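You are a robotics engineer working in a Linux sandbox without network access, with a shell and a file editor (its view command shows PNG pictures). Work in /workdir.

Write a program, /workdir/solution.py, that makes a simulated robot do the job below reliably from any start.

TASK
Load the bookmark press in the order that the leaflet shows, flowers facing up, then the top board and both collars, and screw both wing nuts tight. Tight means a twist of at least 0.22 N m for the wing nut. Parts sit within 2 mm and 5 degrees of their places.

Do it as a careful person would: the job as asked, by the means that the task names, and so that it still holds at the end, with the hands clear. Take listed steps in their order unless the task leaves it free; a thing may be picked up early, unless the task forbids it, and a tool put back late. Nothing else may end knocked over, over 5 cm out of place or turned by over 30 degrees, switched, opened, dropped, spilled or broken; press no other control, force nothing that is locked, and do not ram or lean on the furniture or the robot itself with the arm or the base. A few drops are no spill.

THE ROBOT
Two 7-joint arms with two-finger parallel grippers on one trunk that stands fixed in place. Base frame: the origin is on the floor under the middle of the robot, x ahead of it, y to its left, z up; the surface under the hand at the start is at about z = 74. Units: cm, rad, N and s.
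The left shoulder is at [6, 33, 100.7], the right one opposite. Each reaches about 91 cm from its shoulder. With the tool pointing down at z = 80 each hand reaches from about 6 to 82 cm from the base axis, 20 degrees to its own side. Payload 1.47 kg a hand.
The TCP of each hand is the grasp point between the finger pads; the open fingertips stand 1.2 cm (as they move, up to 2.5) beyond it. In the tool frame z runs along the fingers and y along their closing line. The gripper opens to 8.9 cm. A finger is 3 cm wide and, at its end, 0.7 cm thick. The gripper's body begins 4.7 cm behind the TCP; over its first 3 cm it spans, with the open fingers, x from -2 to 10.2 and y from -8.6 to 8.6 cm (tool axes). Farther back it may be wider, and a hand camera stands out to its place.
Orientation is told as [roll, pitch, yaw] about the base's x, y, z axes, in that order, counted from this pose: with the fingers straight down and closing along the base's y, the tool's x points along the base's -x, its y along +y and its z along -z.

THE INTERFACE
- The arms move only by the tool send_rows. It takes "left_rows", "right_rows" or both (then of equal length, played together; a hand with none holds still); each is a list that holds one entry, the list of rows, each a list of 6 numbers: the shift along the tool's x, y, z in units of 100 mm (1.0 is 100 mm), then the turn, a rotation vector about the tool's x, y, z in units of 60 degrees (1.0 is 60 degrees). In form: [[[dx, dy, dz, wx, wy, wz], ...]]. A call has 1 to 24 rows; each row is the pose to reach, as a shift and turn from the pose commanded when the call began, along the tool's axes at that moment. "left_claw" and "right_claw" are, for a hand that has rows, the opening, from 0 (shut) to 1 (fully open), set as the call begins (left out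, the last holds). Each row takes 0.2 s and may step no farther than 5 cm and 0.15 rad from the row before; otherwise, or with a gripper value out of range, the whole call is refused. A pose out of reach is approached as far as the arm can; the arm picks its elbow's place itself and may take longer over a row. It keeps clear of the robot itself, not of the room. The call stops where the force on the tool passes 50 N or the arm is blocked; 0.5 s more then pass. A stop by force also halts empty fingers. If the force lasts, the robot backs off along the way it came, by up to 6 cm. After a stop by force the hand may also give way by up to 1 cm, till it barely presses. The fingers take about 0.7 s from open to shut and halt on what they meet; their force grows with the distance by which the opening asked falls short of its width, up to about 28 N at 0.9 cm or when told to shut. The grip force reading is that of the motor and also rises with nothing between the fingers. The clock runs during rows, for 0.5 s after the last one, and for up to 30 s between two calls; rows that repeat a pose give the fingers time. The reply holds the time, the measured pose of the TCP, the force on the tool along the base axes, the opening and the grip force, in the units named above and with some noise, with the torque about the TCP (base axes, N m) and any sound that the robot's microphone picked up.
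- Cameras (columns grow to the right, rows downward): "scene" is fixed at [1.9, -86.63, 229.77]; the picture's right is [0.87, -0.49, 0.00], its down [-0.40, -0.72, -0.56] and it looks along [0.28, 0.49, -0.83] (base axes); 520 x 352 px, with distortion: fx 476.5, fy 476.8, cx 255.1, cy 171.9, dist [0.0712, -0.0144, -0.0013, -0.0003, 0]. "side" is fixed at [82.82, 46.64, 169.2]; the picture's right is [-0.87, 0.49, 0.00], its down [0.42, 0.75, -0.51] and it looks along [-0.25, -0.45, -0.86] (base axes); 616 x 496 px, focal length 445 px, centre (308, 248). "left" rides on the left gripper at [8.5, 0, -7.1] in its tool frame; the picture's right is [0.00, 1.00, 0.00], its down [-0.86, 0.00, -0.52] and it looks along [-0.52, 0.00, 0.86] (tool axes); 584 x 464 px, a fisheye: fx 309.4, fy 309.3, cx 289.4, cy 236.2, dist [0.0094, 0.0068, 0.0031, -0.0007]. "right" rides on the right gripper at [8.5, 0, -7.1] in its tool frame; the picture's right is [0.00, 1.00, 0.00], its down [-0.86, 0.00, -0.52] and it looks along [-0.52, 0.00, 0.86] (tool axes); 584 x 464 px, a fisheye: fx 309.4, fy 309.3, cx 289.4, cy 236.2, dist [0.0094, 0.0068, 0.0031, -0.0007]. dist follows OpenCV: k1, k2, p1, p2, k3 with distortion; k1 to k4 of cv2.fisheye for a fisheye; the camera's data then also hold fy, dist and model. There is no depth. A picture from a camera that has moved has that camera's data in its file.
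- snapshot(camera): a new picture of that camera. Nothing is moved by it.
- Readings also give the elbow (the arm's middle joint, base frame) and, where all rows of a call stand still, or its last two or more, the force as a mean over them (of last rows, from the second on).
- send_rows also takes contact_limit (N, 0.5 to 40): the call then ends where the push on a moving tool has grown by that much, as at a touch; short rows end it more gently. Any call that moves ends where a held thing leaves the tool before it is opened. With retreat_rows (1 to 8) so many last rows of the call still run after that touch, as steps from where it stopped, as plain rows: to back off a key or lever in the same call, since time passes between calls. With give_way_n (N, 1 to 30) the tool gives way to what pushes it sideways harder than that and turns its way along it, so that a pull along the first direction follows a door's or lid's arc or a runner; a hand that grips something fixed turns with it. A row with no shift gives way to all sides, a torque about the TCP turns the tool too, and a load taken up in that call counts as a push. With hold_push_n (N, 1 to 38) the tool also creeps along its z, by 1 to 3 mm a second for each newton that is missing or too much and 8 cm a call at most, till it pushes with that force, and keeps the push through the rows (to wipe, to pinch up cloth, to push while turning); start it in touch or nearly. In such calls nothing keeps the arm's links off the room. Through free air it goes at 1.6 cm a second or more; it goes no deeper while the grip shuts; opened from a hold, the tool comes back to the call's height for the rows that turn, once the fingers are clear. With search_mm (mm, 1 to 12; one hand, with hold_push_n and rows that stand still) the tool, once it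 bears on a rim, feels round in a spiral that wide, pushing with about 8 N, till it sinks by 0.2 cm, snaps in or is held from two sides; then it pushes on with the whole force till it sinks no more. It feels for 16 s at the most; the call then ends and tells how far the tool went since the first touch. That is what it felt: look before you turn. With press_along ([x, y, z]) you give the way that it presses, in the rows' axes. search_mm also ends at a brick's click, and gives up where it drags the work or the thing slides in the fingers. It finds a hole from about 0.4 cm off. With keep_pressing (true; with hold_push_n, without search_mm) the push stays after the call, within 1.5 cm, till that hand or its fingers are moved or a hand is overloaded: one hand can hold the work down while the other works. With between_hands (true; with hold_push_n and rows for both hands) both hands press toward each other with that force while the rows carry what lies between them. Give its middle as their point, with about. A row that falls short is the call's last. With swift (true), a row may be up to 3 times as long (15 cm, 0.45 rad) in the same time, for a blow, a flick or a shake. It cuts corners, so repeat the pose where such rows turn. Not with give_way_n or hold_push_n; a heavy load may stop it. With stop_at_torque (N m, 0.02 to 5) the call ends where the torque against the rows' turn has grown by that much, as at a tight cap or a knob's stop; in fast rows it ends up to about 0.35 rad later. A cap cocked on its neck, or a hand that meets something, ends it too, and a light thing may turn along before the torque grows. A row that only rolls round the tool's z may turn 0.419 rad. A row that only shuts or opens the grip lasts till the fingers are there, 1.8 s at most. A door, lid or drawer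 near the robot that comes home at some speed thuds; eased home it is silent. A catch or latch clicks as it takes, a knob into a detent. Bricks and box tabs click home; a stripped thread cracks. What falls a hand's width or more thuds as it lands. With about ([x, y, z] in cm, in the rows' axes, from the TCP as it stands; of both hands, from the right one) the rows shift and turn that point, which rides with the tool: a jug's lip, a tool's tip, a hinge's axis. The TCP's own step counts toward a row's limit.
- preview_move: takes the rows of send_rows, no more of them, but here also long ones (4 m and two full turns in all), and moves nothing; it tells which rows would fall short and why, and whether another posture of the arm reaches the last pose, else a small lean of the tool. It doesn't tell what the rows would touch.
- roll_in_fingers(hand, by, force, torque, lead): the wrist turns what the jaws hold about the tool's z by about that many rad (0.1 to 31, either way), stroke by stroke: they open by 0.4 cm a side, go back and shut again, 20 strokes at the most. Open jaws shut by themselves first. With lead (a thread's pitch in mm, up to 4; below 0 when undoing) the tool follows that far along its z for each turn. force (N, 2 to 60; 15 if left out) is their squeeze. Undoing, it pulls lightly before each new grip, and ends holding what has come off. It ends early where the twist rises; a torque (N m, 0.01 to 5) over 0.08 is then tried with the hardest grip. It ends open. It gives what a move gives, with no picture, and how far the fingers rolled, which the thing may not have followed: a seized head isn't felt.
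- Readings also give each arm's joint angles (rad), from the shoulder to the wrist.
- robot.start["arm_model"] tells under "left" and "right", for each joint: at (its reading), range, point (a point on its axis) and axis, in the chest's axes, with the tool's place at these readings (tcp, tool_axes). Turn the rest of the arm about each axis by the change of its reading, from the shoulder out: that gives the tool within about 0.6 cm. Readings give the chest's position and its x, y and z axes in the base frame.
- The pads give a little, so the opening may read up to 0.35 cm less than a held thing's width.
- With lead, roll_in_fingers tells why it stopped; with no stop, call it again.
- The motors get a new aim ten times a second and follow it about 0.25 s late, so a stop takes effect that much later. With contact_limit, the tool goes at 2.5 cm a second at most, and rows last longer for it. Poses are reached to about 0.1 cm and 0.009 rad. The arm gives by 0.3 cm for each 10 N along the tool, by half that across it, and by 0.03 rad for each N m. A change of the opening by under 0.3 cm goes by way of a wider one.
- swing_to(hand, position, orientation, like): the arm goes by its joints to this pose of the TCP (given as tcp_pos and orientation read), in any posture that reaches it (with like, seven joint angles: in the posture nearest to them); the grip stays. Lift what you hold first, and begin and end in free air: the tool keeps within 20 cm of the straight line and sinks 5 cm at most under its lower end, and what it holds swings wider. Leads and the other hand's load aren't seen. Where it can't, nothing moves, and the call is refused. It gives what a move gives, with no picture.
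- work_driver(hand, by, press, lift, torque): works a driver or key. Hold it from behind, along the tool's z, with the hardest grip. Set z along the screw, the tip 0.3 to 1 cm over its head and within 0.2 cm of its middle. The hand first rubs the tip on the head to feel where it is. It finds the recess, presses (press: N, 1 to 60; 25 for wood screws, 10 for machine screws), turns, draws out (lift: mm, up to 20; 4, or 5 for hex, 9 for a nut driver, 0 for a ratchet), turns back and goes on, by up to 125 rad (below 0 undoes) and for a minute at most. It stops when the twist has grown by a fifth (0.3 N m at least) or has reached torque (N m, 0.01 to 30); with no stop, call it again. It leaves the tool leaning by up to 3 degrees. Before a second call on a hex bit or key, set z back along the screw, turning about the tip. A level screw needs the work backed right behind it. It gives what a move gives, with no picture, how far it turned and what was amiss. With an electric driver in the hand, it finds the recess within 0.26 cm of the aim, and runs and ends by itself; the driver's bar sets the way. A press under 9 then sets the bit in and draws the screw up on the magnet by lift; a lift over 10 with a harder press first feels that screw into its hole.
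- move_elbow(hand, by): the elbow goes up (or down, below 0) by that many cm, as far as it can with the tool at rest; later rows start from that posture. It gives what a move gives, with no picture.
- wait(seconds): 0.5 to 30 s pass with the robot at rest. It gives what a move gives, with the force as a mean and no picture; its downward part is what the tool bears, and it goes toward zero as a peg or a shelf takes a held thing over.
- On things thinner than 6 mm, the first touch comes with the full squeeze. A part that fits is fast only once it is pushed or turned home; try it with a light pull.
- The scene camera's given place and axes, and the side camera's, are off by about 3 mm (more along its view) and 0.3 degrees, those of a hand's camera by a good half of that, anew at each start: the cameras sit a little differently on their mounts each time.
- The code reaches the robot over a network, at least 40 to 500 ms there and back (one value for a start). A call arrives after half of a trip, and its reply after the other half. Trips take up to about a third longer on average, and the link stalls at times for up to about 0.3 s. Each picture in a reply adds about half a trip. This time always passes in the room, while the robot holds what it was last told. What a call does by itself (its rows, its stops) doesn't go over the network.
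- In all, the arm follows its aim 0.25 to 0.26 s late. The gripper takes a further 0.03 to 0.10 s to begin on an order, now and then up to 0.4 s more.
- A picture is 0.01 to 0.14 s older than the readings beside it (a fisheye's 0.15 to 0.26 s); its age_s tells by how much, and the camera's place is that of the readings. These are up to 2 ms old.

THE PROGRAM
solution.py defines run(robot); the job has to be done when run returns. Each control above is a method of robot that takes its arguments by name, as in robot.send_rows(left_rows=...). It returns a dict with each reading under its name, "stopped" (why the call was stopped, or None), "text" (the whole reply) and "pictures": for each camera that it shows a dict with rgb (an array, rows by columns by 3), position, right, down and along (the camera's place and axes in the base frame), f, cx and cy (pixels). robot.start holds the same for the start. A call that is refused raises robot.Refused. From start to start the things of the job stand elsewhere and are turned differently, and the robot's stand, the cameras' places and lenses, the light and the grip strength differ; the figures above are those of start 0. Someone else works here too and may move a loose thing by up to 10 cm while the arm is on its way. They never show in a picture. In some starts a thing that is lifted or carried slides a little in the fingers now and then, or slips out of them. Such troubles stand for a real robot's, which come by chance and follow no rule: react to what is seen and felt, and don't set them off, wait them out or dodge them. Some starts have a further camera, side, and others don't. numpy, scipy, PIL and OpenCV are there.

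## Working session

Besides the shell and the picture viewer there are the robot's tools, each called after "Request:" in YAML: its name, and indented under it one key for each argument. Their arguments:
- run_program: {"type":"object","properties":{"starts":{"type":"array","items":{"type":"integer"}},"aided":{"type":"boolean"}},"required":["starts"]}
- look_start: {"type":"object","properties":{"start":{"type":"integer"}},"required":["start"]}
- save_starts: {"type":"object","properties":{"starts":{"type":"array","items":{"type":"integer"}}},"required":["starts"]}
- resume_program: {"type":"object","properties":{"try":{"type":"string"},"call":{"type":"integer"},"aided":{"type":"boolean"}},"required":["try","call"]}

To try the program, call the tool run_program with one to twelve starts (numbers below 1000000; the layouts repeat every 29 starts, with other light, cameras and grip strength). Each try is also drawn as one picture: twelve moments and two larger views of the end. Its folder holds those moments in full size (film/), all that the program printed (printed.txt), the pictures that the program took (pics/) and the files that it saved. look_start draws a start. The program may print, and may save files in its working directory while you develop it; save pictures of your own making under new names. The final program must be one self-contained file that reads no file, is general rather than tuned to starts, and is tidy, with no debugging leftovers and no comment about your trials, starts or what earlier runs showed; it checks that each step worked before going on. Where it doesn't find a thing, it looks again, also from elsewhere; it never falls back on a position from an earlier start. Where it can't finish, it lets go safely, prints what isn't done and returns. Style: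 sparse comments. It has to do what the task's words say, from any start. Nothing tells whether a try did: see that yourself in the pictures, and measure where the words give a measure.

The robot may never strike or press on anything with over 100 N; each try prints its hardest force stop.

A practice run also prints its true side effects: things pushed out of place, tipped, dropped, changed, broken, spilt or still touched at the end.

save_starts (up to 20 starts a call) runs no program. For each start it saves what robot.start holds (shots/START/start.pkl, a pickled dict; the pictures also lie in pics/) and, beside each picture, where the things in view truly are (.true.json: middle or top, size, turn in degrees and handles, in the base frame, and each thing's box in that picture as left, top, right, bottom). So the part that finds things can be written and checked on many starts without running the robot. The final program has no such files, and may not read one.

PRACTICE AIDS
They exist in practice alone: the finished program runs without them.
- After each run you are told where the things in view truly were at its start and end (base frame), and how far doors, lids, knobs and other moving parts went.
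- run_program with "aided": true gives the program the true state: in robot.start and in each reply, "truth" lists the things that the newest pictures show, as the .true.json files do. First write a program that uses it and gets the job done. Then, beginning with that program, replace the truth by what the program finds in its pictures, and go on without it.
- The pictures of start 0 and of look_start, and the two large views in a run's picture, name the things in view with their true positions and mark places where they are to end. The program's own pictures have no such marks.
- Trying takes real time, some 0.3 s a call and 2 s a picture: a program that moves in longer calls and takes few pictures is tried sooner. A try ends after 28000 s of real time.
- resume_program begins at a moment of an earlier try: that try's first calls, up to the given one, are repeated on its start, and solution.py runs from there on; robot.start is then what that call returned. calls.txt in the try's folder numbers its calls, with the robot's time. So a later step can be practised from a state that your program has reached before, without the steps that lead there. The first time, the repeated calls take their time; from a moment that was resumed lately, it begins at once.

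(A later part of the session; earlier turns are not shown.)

Request:
run_program:
  starts: [51,57,65,69,71,75,58,60,62,66,68,70]
  aided: true

```text
start 51: the program ran to its end; ended at 485 s after 229 calls; force stops 0; side effects: none; picture: runs/015_start51/film.png
truly, at the start (base frame, cm): press base middle [67.8, 8.5, 77.6], turned -94.0 degrees; felt pad middle [68.9, 37.9, 75.4], turned -99.0 degrees; pink blotter middle [66.0, -16.7, 75.3], turned -97.0 degrees; corrugated card middle [52.7, 40.5, 75.4], turned -99.0 degrees; white blotter middle [60.8, 39.2, 75.3], turned -99.0 degrees; corrugated card middle [74.2, -17.7, 75.4], turned -97.0 degrees; blue blotter middle [57.9, -15.8, 75.3], turned -97.0 degrees; felt pad middle [82.3, -18.6, 75.4], turned -97.0 degrees; top board middle [90.2, 45.4, 74.6], turned -96.0 degrees; brass collar middle [59.5, 17.5, 74.5], turned 89.0 degrees; brass collar middle [49.2, 13.3, 74.5], turned -20.0 degrees; wing nut middle [82.6, 10.2, 75.0], turned 108.0 degrees; wing nut middle [46.6, -1.3, 75.0], turned -148.0 degrees; layer rest middle [64.9, 38.6, 74.6], turned -99.0 degrees
truly, at the end (base frame, cm): press base middle [67.8, 8.4, 77.6], turned -93.0 degrees; felt pad middle [67.8, 8.4, 75.8], turned 87.0 degrees; pink blotter middle [67.9, 8.4, 76.2], turned -93.0 degrees; corrugated card middle [67.8, 8.4, 76.6], turned 87.0 degrees; white blotter middle [67.8, 8.4, 76.9], turned 87.0 degrees; corrugated card middle [67.8, 8.4, 77.3], turned -93.0 degrees; blue blotter middle [67.8, 8.5, 77.6], turned -94.0 degrees; felt pad middle [67.8, 8.3, 78.0], turned -94.0 degrees; top board middle [93.6, 44.5, 74.6], turned -106.0 degrees; brass collar middle [59.5, 17.5, 74.5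], turned 89.0 degrees; brass collar middle [49.2, 13.3, 74.5], turned -20.0 degrees; wing nut middle [82.6, 10.2, 75.0], turned 108.0 degrees; wing nut middle [46.6, -1.3, 75.0], turned -148.0 degrees
Not done: board, collar, collar, nut, nut (the board lies where no grip gets it)

start 57: the program ran to its end; ended at 1059 s after 622 calls; force stops 0; side effects: none; picture: runs/015_start57/film.png
truly, at the start (base frame, cm): press base middle [61.3, 3.3, 77.6], turned -71.0 degrees; felt pad middle [63.9, 32.4, 75.4], turned -76.0 degrees; pink blotter middle [58.1, -29.9, 75.3], turned -87.0 degrees; corrugated card middle [48.0, 28.4, 75.4], turned -76.0 degrees; white blotter middle [55.9, 30.4, 75.3], turned -76.0 degrees; corrugated card middle [66.3, -29.5, 75.4], turned -87.0 degrees; blue blotter middle [49.9, -30.3, 75.3], turned -87.0 degrees; felt pad middle [74.5, -29.1, 75.4], turned -87.0 degrees; top board middle [83.1, 36.6, 74.6], turned 112.0 degrees; brass collar middle [42.8, 2.5, 74.5], turned 173.0 degrees; brass collar middle [50.2, -6.2, 74.5], turned -80.0 degrees; wing nut middle [78.1, -14.7, 75.0], turned 126.0 degrees; wing nut middle [47.9, -0.4, 75.0], turned -118.0 degrees; layer rest middle [59.9, 31.4, 74.6], turned -76.0 degrees; layer rest middle [62.2, -29.7, 74.6], turned -87.0 degrees
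truly, at the end (base frame, cm): press base middle [69.7, 2.6, 77.6], turned -120.0 degrees; felt pad middle [69.8, 2.7, 78.0], turned -120.0 degrees; pink blotter middle [69.7, 2.7, 76.2], turned -120.0 degrees; corrugated card middle [69.7, 2.7, 77.3], turned -120.0 degrees; white blotter middle [69.7, 2.7, 76.9], turned -120.0 degrees; corrugated card middle [69.8, 2.6, 76.6], turned -120.0 degrees; blue blotter middle [69.7, 2.7, 77.6], turned -120.0 degrees; felt pad middle [69.7, 2.6, 75.8], turned -120.0 degrees; top board middle [69.8, 2.7, 78.9], turned 60.0 degrees; brass collar middle [74.1, 10.3, 80.0], turned 145.0 degrees; brass collar middle [65.3, -5.0, 80.0], turned -102.0 degrees; wing nut middle [65.3, -5.0, 81.5], turned 118.0 degrees; wing nut middle [74.1, 10.2, 81.5], turned -50.0 degrees

start 65: the program ran to its end; ended at 384 s after 180 calls; force stops 0; side effects: none; picture: runs/015_start65/film.png
truly, at the start (base frame, cm): press base middle [57.7, 8.8, 77.6], turned 155.0 degrees; felt pad middle [69.5, 36.2, 75.4], turned -96.0 degrees; pink blotter middle [58.6, -18.6, 75.3], turned -113.0 degrees; corrugated card middle [53.2, 37.9, 75.4], turned -96.0 degrees; white blotter middle [61.3, 37.0, 75.3], turned -96.0 degrees; corrugated card middle [66.2, -21.8, 75.4], turned -113.0 degrees; blue blotter middle [51.0, -15.5, 75.3], turned -113.0 degrees; felt pad middle [73.8, -24.9, 75.4], turned -113.0 degrees; top board middle [83.4, 25.9, 75.3], turned 92.0 degrees; brass collar middle [60.1, 21.8, 74.5], turned 66.0 degrees; brass collar middle [81.0, 3.3, 74.5], turned -56.0 degrees; wing nut middle [53.0, 21.6, 75.0], turned 148.0 degrees; wing nut middle [74.7, 13.5, 75.0], turned -11.0 degrees;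 layer rest middle [62.4, -20.2, 74.6], turned -113.0 degrees
truly, at the end (base frame, cm): press base middle [57.7, 8.8, 77.6], turned 155.0 degrees; felt pad middle [57.7, 8.8, 78.0], turned 155.0 degrees; pink blotter middle [57.7, 8.7, 76.2], turned 155.0 degrees; corrugated card middle [57.8, 8.8, 77.2], turned 156.0 degrees; white blotter middle [57.7, 8.8, 76.9], turned 155.0 degrees; corrugated card middle [57.7, 8.8, 76.6], turned 155.0 degrees; blue blotter middle [57.7, 8.8, 77.6], turned -25.0 degrees; felt pad middle [57.6, 8.8, 75.8], turned 155.0 degrees; top board middle [83.4, 25.9, 75.3], turned 92.0 degrees; brass collar middle [60.1, 21.8, 74.5], turned 66.0 degrees; brass collar middle [81.0, 3.3, 74.5], turned -56.0 degrees; wing nut middle [53.0, 21.6, 75.0], turned 148.0 degrees; wing nut middle [74.7, 13.5, 75.0], turned -11.0 degrees
Not done: board, collar, collar, nut, nut (no board is to be seen)

start 69: the program ran to its end; ended at 1174 s after 573 calls; force stops 0; side effects: none; picture: runs/015_start69/film.png
truly, at the start (base frame, cm): press base middle [48.3, -18.9, 77.6], turned -8.0 degrees; felt pad middle [72.2, 21.9, 75.4], turned -89.0 degrees; pink blotter middle [58.5, -39.5, 75.3], turned -75.0 degrees; corrugated card middle [55.8, 21.6, 75.4], turned -89.0 degrees; white blotter middle [64.0, 21.7, 75.3], turned -89.0 degrees; corrugated card middle [66.4, -37.4, 75.4], turned -75.0 degrees; blue blotter middle [50.6, -41.5, 75.3], turned -75.0 degrees; felt pad middle [74.4, -35.3, 75.4], turned -75.0 degrees; top board middle [82.1, 30.2, 75.6], turned -94.0 degrees; brass collar middle [53.1, 7.8, 74.5], turned -74.0 degrees; brass collar middle [64.0, -12.8, 74.5], turned 33.0 degrees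; wing nut middle [62.6, -7.5, 75.0], turned 121.0 degrees; wing nut middle [75.1, -5.8, 75.0], turned -163.0 degrees; layer rest middle [68.1, 21.8, 74.6], turned -89.0 degrees; layer rest middle [62.5, -38.4, 74.6], turned -75.0 degrees
truly, at the end (base frame, cm): press base middle [51.8, -13.9, 77.6], turned -52.0 degrees; felt pad middle [51.7, -13.8, 78.0], turned -52.0 degrees; pink blotter middle [51.6, -13.8, 76.2], turned -52.0 degrees; corrugated card middle [51.6, -13.8, 77.3], turned -52.0 degrees; white blotter middle [51.7, -13.8, 76.9], turned -52.0 degrees; corrugated card middle [51.6, -13.8, 76.6], turned -52.0 degrees; blue blotter middle [51.6, -13.8, 77.6], turned -52.0 degrees; felt pad middle [51.6, -13.8, 75.8], turned -52.0 degrees; top board middle [51.7, -13.8, 78.9], turned -52.0 degrees; brass collar middle [46.3, -7.0, 80.0], turned -145.0 degrees; brass collar middle [57.1, -20.7, 80.0], turned -9.0 degrees; wing nut middle [46.3, -7.0, 81.5], turned -179.0 degrees; wing nut middle [57.2, -20.8, 81.5], turned 100.0 degrees

start 71: the program ran to its end; ended at 494 s after 240 calls; force stops 0; side effects: none; picture: runs/015_start71/film.png
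truly, at the start (base frame, cm): press base middle [59.6, -2.4, 77.6], turned 25.0 degrees; felt pad middle [71.6, 24.0, 75.4], turned -80.0 degrees; pink blotter middle [57.9, -35.8, 75.3], turned -79.0 degrees; corrugated card middle [55.5, 21.2, 75.4], turned -80.0 degrees; white blotter middle [63.6, 22.6, 75.3], turned -80.0 degrees; corrugated card middle [66.0, -34.2, 75.4], turned -79.0 degrees; blue blotter middle [49.9, -37.3, 75.3], turned -79.0 degrees; felt pad middle [74.0, -32.7, 75.4], turned -79.0 degrees; top board middle [86.8, 31.8, 74.9], turned -97.0 degrees; brass collar middle [57.1, -15.8, 74.5], turned 166.0 degrees; brass collar middle [85.3, -7.5, 74.5], turned -33.0 degrees; wing nut middle [77.0, 8.0, 75.0], turned 160.0 degrees; wing nut middle [74.9, -12.8, 75.0], turned 157.0 degrees; layer rest middle [67.6, 23.3, 74.6], turned -80.0 degrees; layer rest middle [62.0, -35.0, 74.6], turned -79.0 degrees
truly, at the end (base frame, cm): press base middle [59.6, -2.5, 77.6], turned 25.0 degrees; felt pad middle [59.5, -2.5, 78.0], turned 24.0 degrees; pink blotter middle [59.5, -2.4, 76.2], turned 24.0 degrees; corrugated card middle [59.6, -2.5, 77.2], turned 24.0 degrees; white blotter middle [59.6, -2.5, 76.9], turned 24.0 degrees; corrugated card middle [59.5, -2.4, 76.6], turned 24.0 degrees; blue blotter middle [59.6, -2.4, 77.6], turned 25.0 degrees; felt pad middle [59.6, -2.5, 75.8], turned 25.0 degrees; top board middle [86.8, 31.8, 74.9], turned -97.0 degrees; brass collar middle [57.1, -15.8, 74.5], turned 166.0 degrees; brass collar middle [85.3, -7.5, 74.5], turned -33.0 degrees; wing nut middle [77.0, 8.0, 75.0], turned 160.0 degrees; wing nut middle [74.9, -12.8, 75.0], turned 157.0 degrees
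Not done: board, collar, collar, nut, nut (the board would not go on)

start 75: the program ran to its end; ended at 969 s after 524 calls; force stops 0; side effects: none; picture: runs/015_start75/film.png
truly, at the start (base frame, cm): press base middle [65.8, 6.8, 77.6], turned -43.0 degrees; felt pad middle [57.8, 30.4, 75.4], turned -100.0 degrees; pink blotter middle [57.3, -21.0, 75.3], turned -92.0 degrees; corrugated card middle [41.7, 33.3, 75.4], turned -100.0 degrees; white blotter middle [49.8, 31.8, 75.3], turned -100.0 degrees; corrugated card middle [65.5, -21.2, 75.4], turned -92.0 degrees; blue blotter middle [49.1, -20.7, 75.3], turned -92.0 degrees; felt pad middle [73.7, -21.4, 75.4], turned -92.0 degrees; top board middle [65.9, 28.9, 75.8], turned -100.0 degrees; brass collar middle [34.9, 3.0, 74.5], turned 172.0 degrees; brass collar middle [64.6, -6.2, 74.5], turned -148.0 degrees; wing nut middle [39.8, 14.9, 75.0], turned -168.0 degrees; wing nut middle [50.1, 10.1, 75.0], turned 26.0 degrees; layer rest middle [61.4, -21.1, 74.6], turned -92.0 degrees; layer rest middle [53.8, 31.1, 74.6], turned -100.0 degrees
truly, at the end (base frame, cm): press base middle [66.0, 9.2, 77.6], turned -63.0 degrees; felt pad middle [65.9, 9.2, 78.0], turned 118.0 degrees; pink blotter middle [65.9, 9.3, 76.2], turned 118.0 degrees; corrugated card middle [65.9, 9.2, 77.3], turned 118.0 degrees; white blotter middle [65.9, 9.3, 76.9], turned 118.0 degrees; corrugated card middle [65.9, 9.2, 76.6], turned 118.0 degrees; blue blotter middle [65.8, 9.2, 77.6], turned -63.0 degrees; felt pad middle [66.0, 9.2, 75.8], turned 118.0 degrees; top board middle [65.9, 9.1, 78.9], turned 117.0 degrees; brass collar middle [70.0, 1.4, 80.0], turned 168.0 degrees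; brass collar middle [61.9, 17.0, 80.0], turned -158.0 degrees; wing nut middle [70.0, 1.4, 81.5], turned 124.0 degrees; wing nut middle [61.9, 17.0, 81.5], turned 157.0 degrees; layer rest middle [53.8, 31.1, 74.6], turned -100.0 degrees

start 58: the program ran to its end; ended at 481 s after 161 calls; force stops 0; side effects: none; picture: runs/015_start58/film.png
truly, at the start (base frame, cm): press base middle [45.9, 0.6, 77.6], turned -161.0 degrees; felt pad middle [66.6, 26.7, 75.4], turned -99.0 degrees; pink blotter middle [51.1, -30.3, 75.3], turned -81.0 degrees; corrugated card middle [50.4, 29.4, 75.4], turned -99.0 degrees; white blotter middle [58.5, 28.1, 75.3], turned -99.0 degrees; corrugated card middle [59.2, -29.0, 75.4], turned -81.0 degrees; blue blotter middle [43.0, -31.6, 75.3], turned -81.0 degrees; felt pad middle [67.3, -27.6, 75.4], turned -81.0 degrees; top board middle [74.7, 25.4, 75.8], turned -99.0 degrees; brass collar middle [88.3, 27.1, 74.5], turned -155.0 degrees; brass collar middle [60.9, -2.5, 74.5], turned 4.0 degrees; wing nut middle [77.2, 3.5, 75.0], turned 58.0 degrees; wing nut middle [71.4, 8.8, 75.0], turned -34.0 degrees; layer rest middle [55.1, -29.6, 74.6], turned -81.0 degrees; layer rest middle [62.5, 27.4, 74.6], turned -99.0 degrees
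truly, at the end (base frame, cm): press base middle [45.9, 0.6, 77.6], turned -161.0 degrees; felt pad middle [66.6, 26.7, 75.4], turned -99.0 degrees; pink blotter middle [51.1, -30.3, 75.3], turned -81.0 degrees; corrugated card middle [50.4, 29.4, 75.4], turned -99.0 degrees; white blotter middle [58.5, 28.1, 75.3], turned -99.0 degrees; corrugated card middle [59.2, -29.0, 75.4], turned -81.0 degrees; blue blotter middle [43.0, -31.6, 75.3], turned -81.0 degrees; felt pad middle [67.3, -27.6, 75.4], turned -81.0 degrees; top board middle [74.7, 25.4, 75.8], turned -99.0 degrees; brass collar middle [88.3, 27.1, 74.5], turned -155.0 degrees; brass collar middle [60.9, -2.5, 74.5], turned 4.0 degrees; wing nut middle [68.0, 3.0, 75.0], turned 60.0 degrees; wing nut middle [77.1, 8.5, 75.0], turned -38.0 degrees; layer rest middle [55.1, -29.6, 74.6], turned -81.0 degrees
Not done: felt, pink, card, white, card, blue, felt, board, collar, collar, nut, nut (the nut could not be gripped)

start 60: the program ran to its end; ended at 489 s after 160 calls; force stops 0; side effects: none; picture: runs/015_start60/film.png
truly, at the start (base frame, cm): press base middle [64.1, -2.7, 77.6], turned -107.0 degrees; felt pad middle [64.8, 24.2, 75.4], turned -87.0 degrees; pink blotter middle [59.8, -31.7, 75.3], turned -82.0 degrees; corrugated card middle [48.5, 23.4, 75.4], turned -87.0 degrees; white blotter middle [56.6, 23.8, 75.3], turned -87.0 degrees; corrugated card middle [67.9, -30.5, 75.4], turned -82.0 degrees; blue blotter middle [51.7, -32.8, 75.3], turned -82.0 degrees; felt pad middle [76.0, -29.4, 75.4], turned -82.0 degrees; top board middle [73.0, 24.7, 75.8], turned -87.0 degrees; brass collar middle [48.8, 7.0, 74.5], turned 128.0 degrees;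 brass collar middle [48.2, -12.3, 74.5], turned -104.0 degrees; wing nut middle [79.9, -8.2, 75.0], turned 11.0 degrees; wing nut middle [46.5, -1.9, 75.0], turned 33.0 degrees; layer rest middle [63.9, -31.1, 74.6], turned -82.0 degrees; layer rest middle [60.7, 24.0, 74.6], turned -87.0 degrees
truly, at the end (base frame, cm): press base middle [64.1, -2.7, 77.6], turned -107.0 degrees; felt pad middle [64.8, 24.2, 75.4], turned -87.0 degrees; pink blotter middle [59.8, -31.7, 75.3], turned -82.0 degrees; corrugated card middle [48.5, 23.4, 75.4], turned -87.0 degrees; white blotter middle [56.6, 23.8, 75.3], turned -87.0 degrees; corrugated card middle [67.9, -30.5, 75.4], turned -82.0 degrees; blue blotter middle [51.7, -32.8, 75.3], turned -82.0 degrees; felt pad middle [76.0, -29.4, 75.4], turned -82.0 degrees; top board middle [73.0, 24.7, 75.8], turned -87.0 degrees; brass collar middle [48.8, 7.0, 74.5], turned 128.0 degrees; brass collar middle [48.2, -12.3, 74.5], turned -104.0 degrees; wing nut middle [79.9, -8.2, 75.0], turned 11.0 degrees; wing nut middle [47.0, -3.0, 75.0], turned 30.0 degrees
Not done: felt, pink, card, white, card, blue, felt, board, collar, collar, nut, nut (the nut could not be gripped)

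start 62: the program ran to its end; ended at 414 s after 159 calls; force stops 0; side effects: none; picture: runs/015_start62/film.png
truly, at the start (base frame, cm): press base middle [45.7, 11.3, 77.6], turned 179.0 degrees; felt pad middle [59.4, 37.1, 75.4], turned -90.0 degrees; pink blotter middle [46.3, -20.9, 75.3], turned -104.0 degrees; corrugated card middle [43.0, 37.0, 75.4], turned -90.0 degrees; white blotter middle [51.2, 37.1, 75.3], turned -90.0 degrees; corrugated card middle [54.3, -22.9, 75.4], turned -104.0 degrees; blue blotter middle [38.4, -18.9, 75.3], turned -104.0 degrees; felt pad middle [62.3, -24.9, 75.4], turned -104.0 degrees; top board middle [67.6, 37.1, 75.8], turned -90.0 degrees; brass collar middle [77.8, 27.6, 74.5], turned 76.0 degrees; brass collar middle [62.3, 2.7, 74.5], turned 87.0 degrees; wing nut middle [75.6, 8.6, 75.0], turned -165.0 degrees; wing nut middle [71.5, 2.9, 75.0], turned 103.0 degrees; layer rest middle [55.3, 37.1, 74.6], turned -90.0 degrees; layer rest middle [50.3, -21.9, 74.6], turned -104.0 degrees
truly, at the end (base frame, cm): press base middle [45.7, 11.3, 77.6], turned 179.0 degrees; felt pad middle [59.4, 37.1, 75.4], turned -90.0 degrees; pink blotter middle [46.3, -20.9, 75.3], turned -104.0 degrees; corrugated card middle [43.0, 37.0, 75.4], turned -90.0 degrees; white blotter middle [51.2, 37.1, 75.3], turned -90.0 degrees; corrugated card middle [54.3, -22.9, 75.4], turned -104.0 degrees; blue blotter middle [38.4, -18.9, 75.3], turned -104.0 degrees; felt pad middle [62.3, -24.9, 75.4], turned -104.0 degrees; top board middle [67.6, 37.1, 75.8], turned -90.0 degrees; brass collar middle [77.8, 27.6, 74.5], turned 76.0 degrees; brass collar middle [62.3, 2.7, 74.5], turned 87.0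 degrees; wing nut middle [75.6, 8.6, 75.0], turned -165.0 degrees; wing nut middle [68.0, 3.1, 75.0], turned 90.0 degrees; layer rest middle [55.3, 37.1, 74.6], turned -90.0 degrees; layer rest middle [50.3, -21.9, 74.6], turned -104.0 degrees
Not done: felt, pink, card, white, card, blue, felt, board, collar, collar, nut, nut (the nut could not be gripped)

start 66: the program ran to its end; ended at 501 s after 159 calls; force stops 0; side effects: none; picture: runs/015_start66/film.png
truly, at the start (base frame, cm): press base middle [35.6, -5.5, 77.6], turned 178.0 degrees; felt pad middle [63.9, 21.7, 75.4], turned -95.0 degrees; pink blotter middle [50.4, -37.3, 75.3], turned -86.0 degrees; corrugated card middle [47.5, 23.0, 75.4], turned -95.0 degrees; white blotter middle [55.7, 22.3, 75.3], turned -95.0 degrees; corrugated card middle [58.6, -36.8, 75.4], turned -86.0 degrees; blue blotter middle [42.3, -37.8, 75.3], turned -86.0 degrees; felt pad middle [66.8, -36.3, 75.4], turned -86.0 degrees; top board middle [72.1, 21.0, 75.8], turned -95.0 degrees; brass collar middle [60.5, -9.3, 74.5], turned -161.0 degrees; brass collar middle [50.1, -14.5, 74.5], turned -33.0 degrees; wing nut middle [68.4, -1.3, 75.0], turned 23.0 degrees; wing nut middle [54.9, -1.3, 75.0], turned 141.0 degrees; layer rest middle [59.8, 22.0, 74.6], turned -95.0 degrees; layer rest middle [54.5, -37.0, 74.6], turned -86.0 degrees
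truly, at the end (base frame, cm): press base middle [35.6, -5.5, 77.6], turned 178.0 degrees; felt pad middle [63.9, 21.7, 75.4], turned -95.0 degrees; pink blotter middle [50.4, -37.3, 75.3], turned -86.0 degrees; corrugated card middle [47.5, 23.0, 75.4], turned -95.0 degrees; white blotter middle [55.7, 22.3, 75.3], turned -95.0 degrees; corrugated card middle [58.6, -36.8, 75.4], turned -86.0 degrees; blue blotter middle [42.3, -37.8, 75.3], turned -86.0 degrees; felt pad middle [66.8, -36.3, 75.4], turned -86.0 degrees; top board middle [72.1, 21.0, 75.8], turned -95.0 degrees; brass collar middle [60.5, -9.3, 74.5], turned -161.0 degrees; brass collar middle [50.1, -14.5, 74.5], turned -33.0 degrees; wing nut middle [68.0, -2.9, 75.0], turned 30.0 degrees; wing nut middle [56.0, 0.0, 75.0], turned 150.0 degrees; layer rest middle [54.5, -37.0, 74.6], turned -86.0 degrees
Not done: felt, pink, card, white, card, blue, felt, board, collar, collar, nut, nut (the nut could not be gripped)

start 68: the program ran to its end; ended at 430 s after 160 calls; force stops 0; side effects: none; picture: runs/015_start68/film.png
truly, at the start (base frame, cm): press base middle [55.2, 10.4, 77.6], turned -173.0 degrees; felt pad middle [60.4, 33.4, 75.4], turned -90.0 degrees; pink blotter middle [50.7, -24.0, 75.3], turned -85.0 degrees; corrugated card middle [44.0, 33.4, 75.4], turned -90.0 degrees; white blotter middle [52.2, 33.4, 75.3], turned -90.0 degrees; corrugated card middle [58.8, -23.3, 75.4], turned -85.0 degrees; blue blotter middle [42.5, -24.8, 75.3], turned -85.0 degrees; felt pad middle [67.0, -22.5, 75.4], turned -85.0 degrees; top board middle [79.7, 39.4, 74.6], turned 133.0 degrees; brass collar middle [43.7, -5.6, 74.5], turned 5.0 degrees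; brass collar middle [34.8, 6.1, 74.5], turned 121.0 degrees; wing nut middle [52.4, 18.7, 75.0], turned -4.0 degrees; wing nut middle [59.4, -7.3, 75.0], turned 176.0 degrees; layer rest middle [54.8, -23.6, 74.6], turned -85.0 degrees; layer rest middle [56.3, 33.4, 74.6], turned -90.0 degrees
truly, at the end (base frame, cm): press base middle [55.2, 10.4, 77.6], turned -173.0 degrees; felt pad middle [60.4, 33.4, 75.4], turned -90.0 degrees; pink blotter middle [50.7, -24.0, 75.3], turned -85.0 degrees; corrugated card middle [44.0, 33.4, 75.4], turned -90.0 degrees; white blotter middle [52.2, 33.4, 75.3], turned -90.0 degrees; corrugated card middle [58.8, -23.3, 75.4], turned -85.0 degrees; blue blotter middle [42.5, -24.8, 75.3], turned -85.0 degrees; felt pad middle [67.0, -22.5, 75.4], turned -85.0 degrees; top board middle [79.7, 39.4, 74.6], turned 133.0 degrees; brass collar middle [43.7, -5.6, 74.5], turned 5.0 degrees; brass collar middle [34.8, 6.1, 74.5], turned 121.0 degrees; wing nut middle [52.4, 18.7, 75.0], turned -4.0 degrees; wing nut middle [59.0, -6.1, 75.0], turned 179.0 degrees; layer rest middle [56.3, 33.4, 74.6], turned -90.0 degrees
Not done: felt, pink, card, white, card, blue, felt, board, collar, collar, nut, nut (the nut could not be gripped)

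start 70: the program ran to its end; ended at 502 s after 192 calls; force stops 0; side effects: none; picture: runs/015_start70/film.png
truly, at the start (base frame, cm): press base middle [53.4, -1.4, 77.6], turned 96.0 degrees; felt pad middle [60.1, 26.4, 75.4], turned -102.0 degrees; pink blotter middle [50.9, -32.4, 75.3], turned -110.0 degrees; corrugated card middle [44.1, 30.0, 75.4], turned -102.0 degrees; white blotter middle [52.1, 28.2, 75.3], turned -102.0 degrees; corrugated card middle [58.6, -35.2, 75.4], turned -110.0 degrees; blue blotter middle [43.2, -29.6, 75.3], turned -110.0 degrees; felt pad middle [66.3, -38.0, 75.4], turned -110.0 degrees; top board middle [84.5, 31.1, 74.6], turned 124.0 degrees; brass collar middle [84.5, -31.0, 74.5], turned 29.0 degrees; brass collar middle [71.0, -19.0, 74.5], turned 69.0 degrees; wing nut middle [62.9, -3.4, 75.0], turned -20.0 degrees; wing nut middle [43.9, 1.7, 75.0], turned 135.0 degrees; layer rest middle [54.8, -33.8, 74.6], turned -110.0 degrees; layer rest middle [56.1, 27.3, 74.6], turned -102.0 degrees
truly, at the end (base frame, cm): press base middle [53.4, -1.4, 77.6], turned 96.0 degrees; felt pad middle [60.1, 26.4, 75.4], turned -102.0 degrees; pink blotter middle [50.9, -32.4, 75.3], turned -110.0 degrees; corrugated card middle [44.1, 30.0, 75.4], turned -102.0 degrees; white blotter middle [52.1, 28.2, 75.3], turned -102.0 degrees; corrugated card middle [58.6, -35.2, 75.4], turned -110.0 degrees; blue blotter middle [43.2, -29.6, 75.3], turned -110.0 degrees; felt pad middle [66.3, -38.0, 75.4], turned -110.0 degrees; top board middle [84.5, 31.1, 74.6], turned 124.0 degrees; brass collar middle [84.5, -31.0, 74.5], turned 29.0 degrees; brass collar middle [71.0, -19.0, 74.5],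 turned 69.0 degrees; wing nut middle [61.9, -9.6, 75.0], turned -21.0 degrees; wing nut middle [44.0, 3.0, 75.0], turned 121.0 degrees; layer rest middle [54.8, -33.8, 74.6], turned -110.0 degrees; layer rest middle [56.1, 27.3, 74.6], turned -102.0 degrees
Not done: felt, pink, card, white, card, blue, felt, board, collar, collar, nut, nut (the nut could not be gripped)
```

```bash
cd /workdir; ls; ls runs | tail -20; wc -l src/*.py dev/*.py
```

```text
dev
pics
runs
shots
solution.py
src
start0
view
011_start0
012_start0
013_start0
013_start17
013_start8
014_start42
014_start43
014_start44
015_start51
015_start57
015_start58
015_start60
015_start62
015_start65
015_start66
015_start68
015_start69
015_start70
015_start71
015_start75
   139 src/a_head.py
   444 src/b_see.py
   247 src/c_arm.py
   742 src/d_job.py
    54 dev/ba0.py
     9 dev/build.py
    25 dev/cam.py
    63 dev/collect.py
     8 dev/common.py
    32 dev/data.py
    51 dev/debug.py
    10 dev/ed.py
    27 dev/kin.py
    21 dev/looks.py
    31 dev/mini.py
    12 dev/mont.py
    40 dev/plan.py
    23 dev/x_dead.py
    44 dev/x_drop.py
    31 dev/x_nut1.py
    28 dev/x_tight.py
  2081 total
```

```bash
cd /workdir; cat src/a_head.py src/c_arm.py
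```

```text
"""Loads the bookmark press and screws its wing nuts tight. Units: cm, rad, N."""
import contextlib
import functools
import itertools

import cv2
import numpy as np
from scipy.spatial.transform import Rotation

TABLE = 74.0
ORDER = ("felt", "pink", "card", "white", "card", "blue", "felt", "board")
SIZE = {
    "base": (23.0, 5.8, 1.6), "board": (20.6, 5.2, 1.2), "felt": (20.6, 5.2, 0.5),
    "card": (20.6, 5.2, 0.4), "pink": (20.6, 5.2, 0.3), "white": (20.6, 5.2, 0.3),
    "blue": (20.6, 5.2, 0.3), "collar": (2.0, 2.0, 1.0), "nut": (3.8, 1.5, 2.1),
    "rest": (13.2, 33.0, 1.2),
}
STUD_X, STUD_R, STUD_TOP, TIP_R, HOLE_R = 8.8, 0.3, 7.3, 0.225, 0.425
TIP_Z = TABLE + STUD_TOP
HUB_R, HUB_TOP, PITCH = 0.735, 0.88, 0.1
RAIL_TOP, RAIL_X, SLOTS = 1.2, 6.2, (-12.3, -4.1, 4.1, 12.3)
FULL_OPENING = 8.86
TIGHT = 0.35
UP = np.array([0.0, 0.0, 1.0])


class Trouble(Exception):
    """A step that could not be done."""


class Lost(Exception):
    """A part is not where it should be; the argument is where it was last known."""


class Unreached(Exception):
    """An arm did not get to a pose that was thought to be within its reach."""


def vec(*values):
    return np.array(values, float)


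def norm(v):
    return np.linalg.norm(v, axis=-1)


def rot(*v):
    return Rotation.from_rotvec(v).as_matrix()


def rotvec(R):
    return Rotation.from_matrix(R).as_rotvec()


def rot_onto(a, b):
    """The least rotation that takes the unit vector a to b."""
    axis = np.cross(a, b)
    return rot(*axis / (norm(axis) + 1e-12) * np.arctan2(norm(axis), a @ b))


def wrap(angle, period=2 * np.pi):
    return (angle + period / 2) % period - period / 2


def heading(angle):
    return vec(np.cos(angle), np.sin(angle), 0)


def grid(*axes):
    return np.stack(np.meshgrid(*axes, indexing="ij"), -1).reshape(-1, len(axes)).astype(float)


class Pose:
    def __init__(self, p, R=np.eye(3)):
        self.p, self.R = np.array(p, float), R

    def __mul__(self, other):
        return Pose(self.at(other.p), self.R @ other.R)

    def at(self, points):
        return np.asarray(points) @ self.R.T + self.p

    def local(self, points):
        return (np.asarray(points) - self.p) @ self.R

    def inv(self):
        return Pose(-self.p @ self.R, self.R.T)

    def moved(self, shift):
        return Pose(self.p + shift, self.R)

    def raised_to(self, z):
        return Pose([self.p[0], self.p[1], z], self.R)

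    @property
    def yaw(self):
        return np.arctan2(self.R[1, 0], self.R[0, 0])

    @property
    def tilt(self):
        return np.arccos(min(1.0, abs(self.R[2, 2])))


def level(x, y, z, yaw=0.0):
    return Pose([x, y, z], rot(0, 0, yaw))


def pointing_down(p, head, lean=0.0, roll=0.0):
    """Tool pose with its camera toward `head` and its fingers leaning that way."""
    return Pose(p, rot(0, 0, head) @ rot(0, -lean, 0) @ rot(np.pi + roll, 0, 0))


def fingertip(opening):
    return np.interp(opening, [0, 1.1, 2.2, 3.63, 5.32, 6.65, 8.88], [2.46, 2.53, 2.52, 2.43, 2.22, 1.94, 1.22])


class Thing:
    """A part, posed by the middle of its underside."""

    def __init__(self, kind, pose, score=0.0):
        self.kind, self.pose, self.score = kind, pose, score

    @property
    def size(self):
        return SIZE[self.kind]

    @property
    def small(self):
        return self.kind in ("collar", "nut")

    def body(self, step=0.6, grow=0.0):
        length, width, height = self.size
        axes = [np.linspace(-d / 2 - grow, d / 2 + grow, int(d / step) + 2) for d in (length, width)]
        return self.pose.at(grid(*axes, [0, height]))

    def covers(self, point, grow=0.0):
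        return (abs(self.pose.local(point)[..., :2]) < np.array(self.size[:2]) / 2 + grow).all(-1)


# ---------------------------------------------------------------- moving


GIVE = 0.05
TWIST_RANGE = 2.5


def head_and_lean(R):
    lean = rot_onto(-UP, R[:, 2])
    x = lean.T @ R[:, 0]
    return np.arctan2(x[1], x[0]), rotvec(lean)


def turn_between(a, b):
    return norm(rotvec(a.R.T @ b.R))


class Arm:
    def __init__(self, robot, side):
        self.robot, self.side, self.reply = robot, side, robot.start
        self.sign = 1 if side == "left" else -1
        self.shoulder = vec(6, 33 * self.sign, 100.7)
        self.home = pointing_down([27, 46 * self.sign, 102], 0.55 * self.sign)
        self.fix = np.zeros(6)
        self.aim, self.doubt = self.pose, np.full(3, 0.01)
        self.dead_ends = []
        self.held, self.held_width = None, 0.0

    def reading(self, name):
        return np.array(self.reply[f"{self.side}_{name}"], float)

    @property
    def pose(self):
        turn = Rotation.from_euler("xyz", self.reading("orientation")).as_matrix()
        return Pose(self.reading("tcp_pos"), turn @ np.diag([-1.0, 1, -1]))

    @property
    def opening(self):
        return float(self.reading("opening"))

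    @property
    def elbow_sag(self):
        """How far the elbow has swung from its highest place."""
        axis = self.pose.at([0, 0, -24.7]) - self.shoulder
        top, now = np.cross(axis, UP), np.cross(axis, self.reading("elbow") - self.shoulder)
        return np.arctan2(norm(np.cross(top, now)), top @ now)

    def bearing(self, p):
        return np.arctan2(p[..., 1] - self.shoulder[1], p[..., 0] - self.shoulder[0])

    def twist(self, p, R):
        """The last joint's angle, nearly: how far the camera is turned from pointing away from the shoulder."""
        return wrap(np.arctan2(R[..., 1, 0], R[..., 0, 0]) - self.bearing(p))

    def spare_reach(self, p, R):
        z = R[..., 2]
        wrist = p - 24.7 * z - self.shoulder
        along = (wrist * z).sum(-1)
        return 64.88 - np.hypot(along, norm(wrist - along[..., None] * z) - 7.6)

    def reaches(self, p, R, spare=0.7):
        possible = (self.spare_reach(p, R) > spare) & (abs(self.twist(p, R)) < TWIST_RANGE)
        for pose in self.dead_ends:
            possible &= (norm(p - pose.p) > 4) | ((R * pose.R).sum((-2, -1)) < 2.9)
        return possible & (norm((p - self.shoulder)[..., :2]) > 24)

    def is_at(self, pose):
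        return norm(self.pose.p - pose.p) < 0.9 and turn_between(self.pose, pose) < 0.04

    def steps(self, start, end, stride=4.5, ease=False):
        """A straight way, on which the wrist turns the way that keeps it from its stop."""
        ends = []
        for pose in (start, end):
            head, lean = head_and_lean(pose.R)
            ends.append(np.r_[pose.p, self.bearing(pose.p) + wrap(head - self.bearing(pose.p)), lean])
        change = ends[1] - ends[0]
        count = np.ceil(max(1, norm(change[:3]) / stride, (abs(change[3]) + norm(change[4:])) / 0.14))
        slowing = count - 0.5 ** np.arange(1, 6) if ease and norm(change[:3]) > 0.5 * count else []
        way = ends[0] + change * np.r_[np.arange(1, count), slowing, count][:, None] / count
        return [Pose(q[:3], rot(*q[4:]) @ pointing_down(q[:3], q[3]).R) for q in way]

    def follow(self, aim, scatter, unsure=0.0):
        """Keeps track of the commanded pose, from which rows count. The readings scatter about it."""
        off, load = self.pose.p - aim.p, max(0.0, norm(self.reading("ft_force")) - 2)
        self.doubt += np.square(unsure) + 2e-5 + (norm(off) > 0.9 + GIVE * load)
        share = self.doubt / (self.doubt + scatter ** 2 + (0.3 * load) ** 2)
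        self.doubt *= 1 - share
        turned = turn_between(self.pose, aim) > 0.012 + 0.05 * norm(self.reading("wrist_torque"))
        self.aim = Pose(aim.p + share * off, self.pose.R if turned else aim.R)

    def play(self, poses, opening=None, **options):
        """Sends the poses as rows; gives the reason if they were stopped or fell short."""
        if opening is not None:
            options[f"{self.side}_claw"] = float(np.clip(opening / FULL_OPENING, 0, 1))
        for first in range(0, len(poses), 24):
            part = poses[first:first + 24]
            rows = [self.aim.inv() * pose for pose in part]
            numbers = [np.r_[row.p / 10, rotvec(row.R) / (np.pi / 3)].tolist() for row in rows]
            self.reply = self.robot.send_rows(**{f"{self.side}_rows": [numbers]}, **options)
            stopped = self.reply["stopped"]
            debug_move(self, part, options)  #DBG
            if stopped and "row's line" not in stopped:
                self.aim, self.doubt = self.pose, np.full(3, 1e-3)
            elif stopped or "hold_push_n" in options:
                push = self.reading("ft_force")[2]
                self.follow(part[-1].raised_to(self.pose.p[2] - GIVE * push), 0.06, (0.06 + 0.03 * push) * UP)
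            else:
                strides = norm(np.diff([np.zeros(3)] + [row.p for row in rows], axis=0))
                self.follow(part[-1], 0.06 + 0.05 * strides[-4:].max() if strides.any() else 0.2)
                stopped = None if self.is_at(part[-1]) or not strides.any() else "fell short"
            if self.held and (stopped or self.opening < 0.7 * self.held_width):
                self.check_hold()
            if stopped:
                return stopped
        return None

    def rest(self, seconds=0.5):
        self.reply = self.robot.wait(seconds=seconds)

    def check_hold(self):
        self.rest()
        if self.opening < (0.15 if self.held.small else 4):
            where, self.held = (self.pose * self.held.pose).p, None
            raise Lost(where)

    def go(self, *corners, opening=None, stride=4.5, **options):
        poses = [self.aim]
        for corner in corners:
            poses += self.steps(poses[-1], corner, stride, ease=corner is corners[-1]) + [corner]
        return self.play(poses[1:], opening, **options)

    def rise(self, height, **options):
        return self.go(self.aim.moved(height * UP), **options)

    def feel_to(self, *corners, limit=4.0):
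        """Moves slowly and stops at a touch."""
        return self.go(*corners, stride=0.4, contact_limit=limit)

    def roll(self, angle, step, pause=0, opening=None, **options):
        """Turns the upright hand clockwise, as seen from above."""
        angles = np.linspace(0, -angle, int(np.ceil(abs(angle) / step)) + 1)[1:]
        poses = [Pose(self.aim.p, rot(0, 0, a) @ self.aim.R) for a in angles]
        return self.play([self.aim] * pause + poses, opening, **options)

    def wriggle(self):
        """Rubs what it holds round in small circles, pressing lightly, so that it finds its way onto a stud."""
        shifts = [0.17 * np.sin(np.pi * t) * heading(8 * np.pi * t) for t in np.linspace(0, 1, 24)]
        self.play([self.aim.moved(shift) for shift in shifts], hold_push_n=2.5)

    def set_jaws(self, opening):
        self.play([self.aim] * 4, opening)

    def let_go(self, opening):
        self.held = None
        self.set_jaws(opening)

    def raise_elbow(self):
        self.reply = self.robot.move_elbow(hand=self.side, by=20)
        debug("elbow", self.elbow_sag, self.pose.p - self.aim.p, self.reply["text"][:200])  #DBG
        self.follow(self.aim, 0.1, 0.06)

    def swing_home(self):
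        euler = Rotation.from_matrix(self.home.R @ np.diag([-1.0, 1, -1])).as_euler("xyz")
        self.reply = self.robot.swing_to(hand=self.side, position=self.home.p.tolist(), orientation=euler.tolist(),
                                         like=[-0.55, 0, 0, 2, 0, 1.2, 0])
        self.follow(self.home, 0.1)

    def look(self):
        picture = self.robot.snapshot(camera=self.side)["pictures"][self.side]
        debug_look(self)  #DBG
        return View(picture, self.fix, self.pose, self.opening)


def hand_boxes(opening, held=None):
    """The gripper, and what it holds, as boxes: (pose in the tool's axes, low corner, high corner)."""
    tip, inner = fingertip(opening), opening / 2
    boxes = [([-2.2, -8.6, -8], [2.2, 8.6, -4.7]), ([0, -4.5, -12], [10.2, 4.5, -4.7]), ([-5, -6, -27], [9, 6, -7.7]),
             ([-1.6, -inner - 2.2, -5], [1.6, inner + 2.2, tip - 3.7]),
             ([-1.5, inner, -4], [1.5, inner + 0.75, tip]), ([-1.5, -inner - 0.75, -4], [1.5, -inner, tip])]
    boxes = [(Pose([0, 0, 0]), vec(*low), vec(*high)) for low, high in boxes]
    return boxes + [part_box(held)] if held else boxes


def part_box(thing):
    half = np.array(thing.size[:2]) / 2
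    return thing.pose, np.r_[-half, 0], np.r_[half, STUD_TOP]


def clearance(tool, boxes, cloud):
    """The least distance from the boxes, riding on the tool, to the points of the cloud."""
    near = tool.local(cloud[(abs(cloud[:, :2] - tool.p[:2]) < 26).all(1)])
    gaps = [9.0]
    for pose, low, high in boxes if len(near) else ():
        points = pose.local(near)
        gaps.append(norm(np.maximum(np.maximum(low - points, points - high), 0)).min())
    return min(gaps)


def finger_corners(opening):
    return grid([-1.5, 1.5], [-opening / 2 - 0.7, -opening / 2, opening / 2, opening / 2 + 0.7], [fingertip(opening)])


class Grip:
    """A way to hold a part: the tool's pose in the part's axes. Only a plain one will do to fit the part."""

    def __init__(self, kind, cost, head, lean=0.0, roll=0.0, skew=0.0, offset=0.0, depth=0.0):
        length, width, height = SIZE[kind]
        across = {"collar": 2.0, "nut": 3.8 if abs(skew) > 1 else 1.4}.get(kind, width)
        self.kind, self.cost, self.skew = kind, cost, skew
        self.width = across
        self.plain = lean <= (0.2 if length > 5 else 0) and abs(offset) <= 2.5 and not (roll or skew)
        if length > 5:
            self.opening = min(FULL_OPENING, (width + 3 * abs(np.sin(skew))) / np.cos(skew) + 1.4)
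        else:
            self.opening = 5.6 if skew else across + 2.0
        R = pointing_down([0, 0, 0], head + skew, lean, roll).R
        bite = R @ vec(-1.5 * min(1, lean / 0.6), 0, fingertip(across))
        lowest = (grid([-1.5], [-across / 2, across / 2], [fingertip(across)]) @ R.T)[:, 2].max()
        self.pose = Pose([offset - bite[0], -bite[1], height - depth - lowest], R)
        self.feet = self.pose.at(np.r_[finger_corners(across), finger_corners(self.opening)])


def either_way(*sizes):
    return [0.0] + [sign * size for size in sizes for sign in (1, -1)]


@functools.lru_cache(None)
def grips(kind):
    """All the grips for a kind of part, the best first."""
    leans, height = (0, 0.1, 0.2, 0.35, 0.5, 0.65, 0.8, 0.95), SIZE[kind][2]
    if kind == "collar":
        ways = [Grip(kind, 4 * lean, head, lean, depth=0.85) for head in np.arange(24) * np.pi / 12 for lean in leans]
    elif kind == "nut":
        ways = [Grip(kind, 4 * lean + 3 * abs(skew), head, lean, skew=skew, depth=1.9) for head in (0, np.pi)
                for lean in leans for skew in either_way(0.25, 0.5, 1.35, 1.57)]
    else:
        depths = (height - 0.2, 0.65, 0.35) if height > 1 else (height + 0.35, height - 0.03)
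        ways = []
        for head, lean, roll, skew, offset, depth in itertools.product(
                (0, np.pi), leans, either_way(0.08, 0.2, 0.4), either_way(0.2, 0.4, 0.55), either_way(2.3, 4.5, 6.5), depths):
            cost = 3 * lean + 9 * abs(roll) + 7 * abs(skew) + 0.2 * abs(offset) + 2 * (depths[0] - depth)
            if cost < 10.5 and (abs(roll) < 0.3 or not skew):
                ways.append(Grip(kind, cost, head, lean, roll, skew, offset, depth))
    ways.sort(key=lambda way: way.cost)
    return ways, np.array([way.pose.p for way in ways]), np.array([way.pose.R for way in ways])
```

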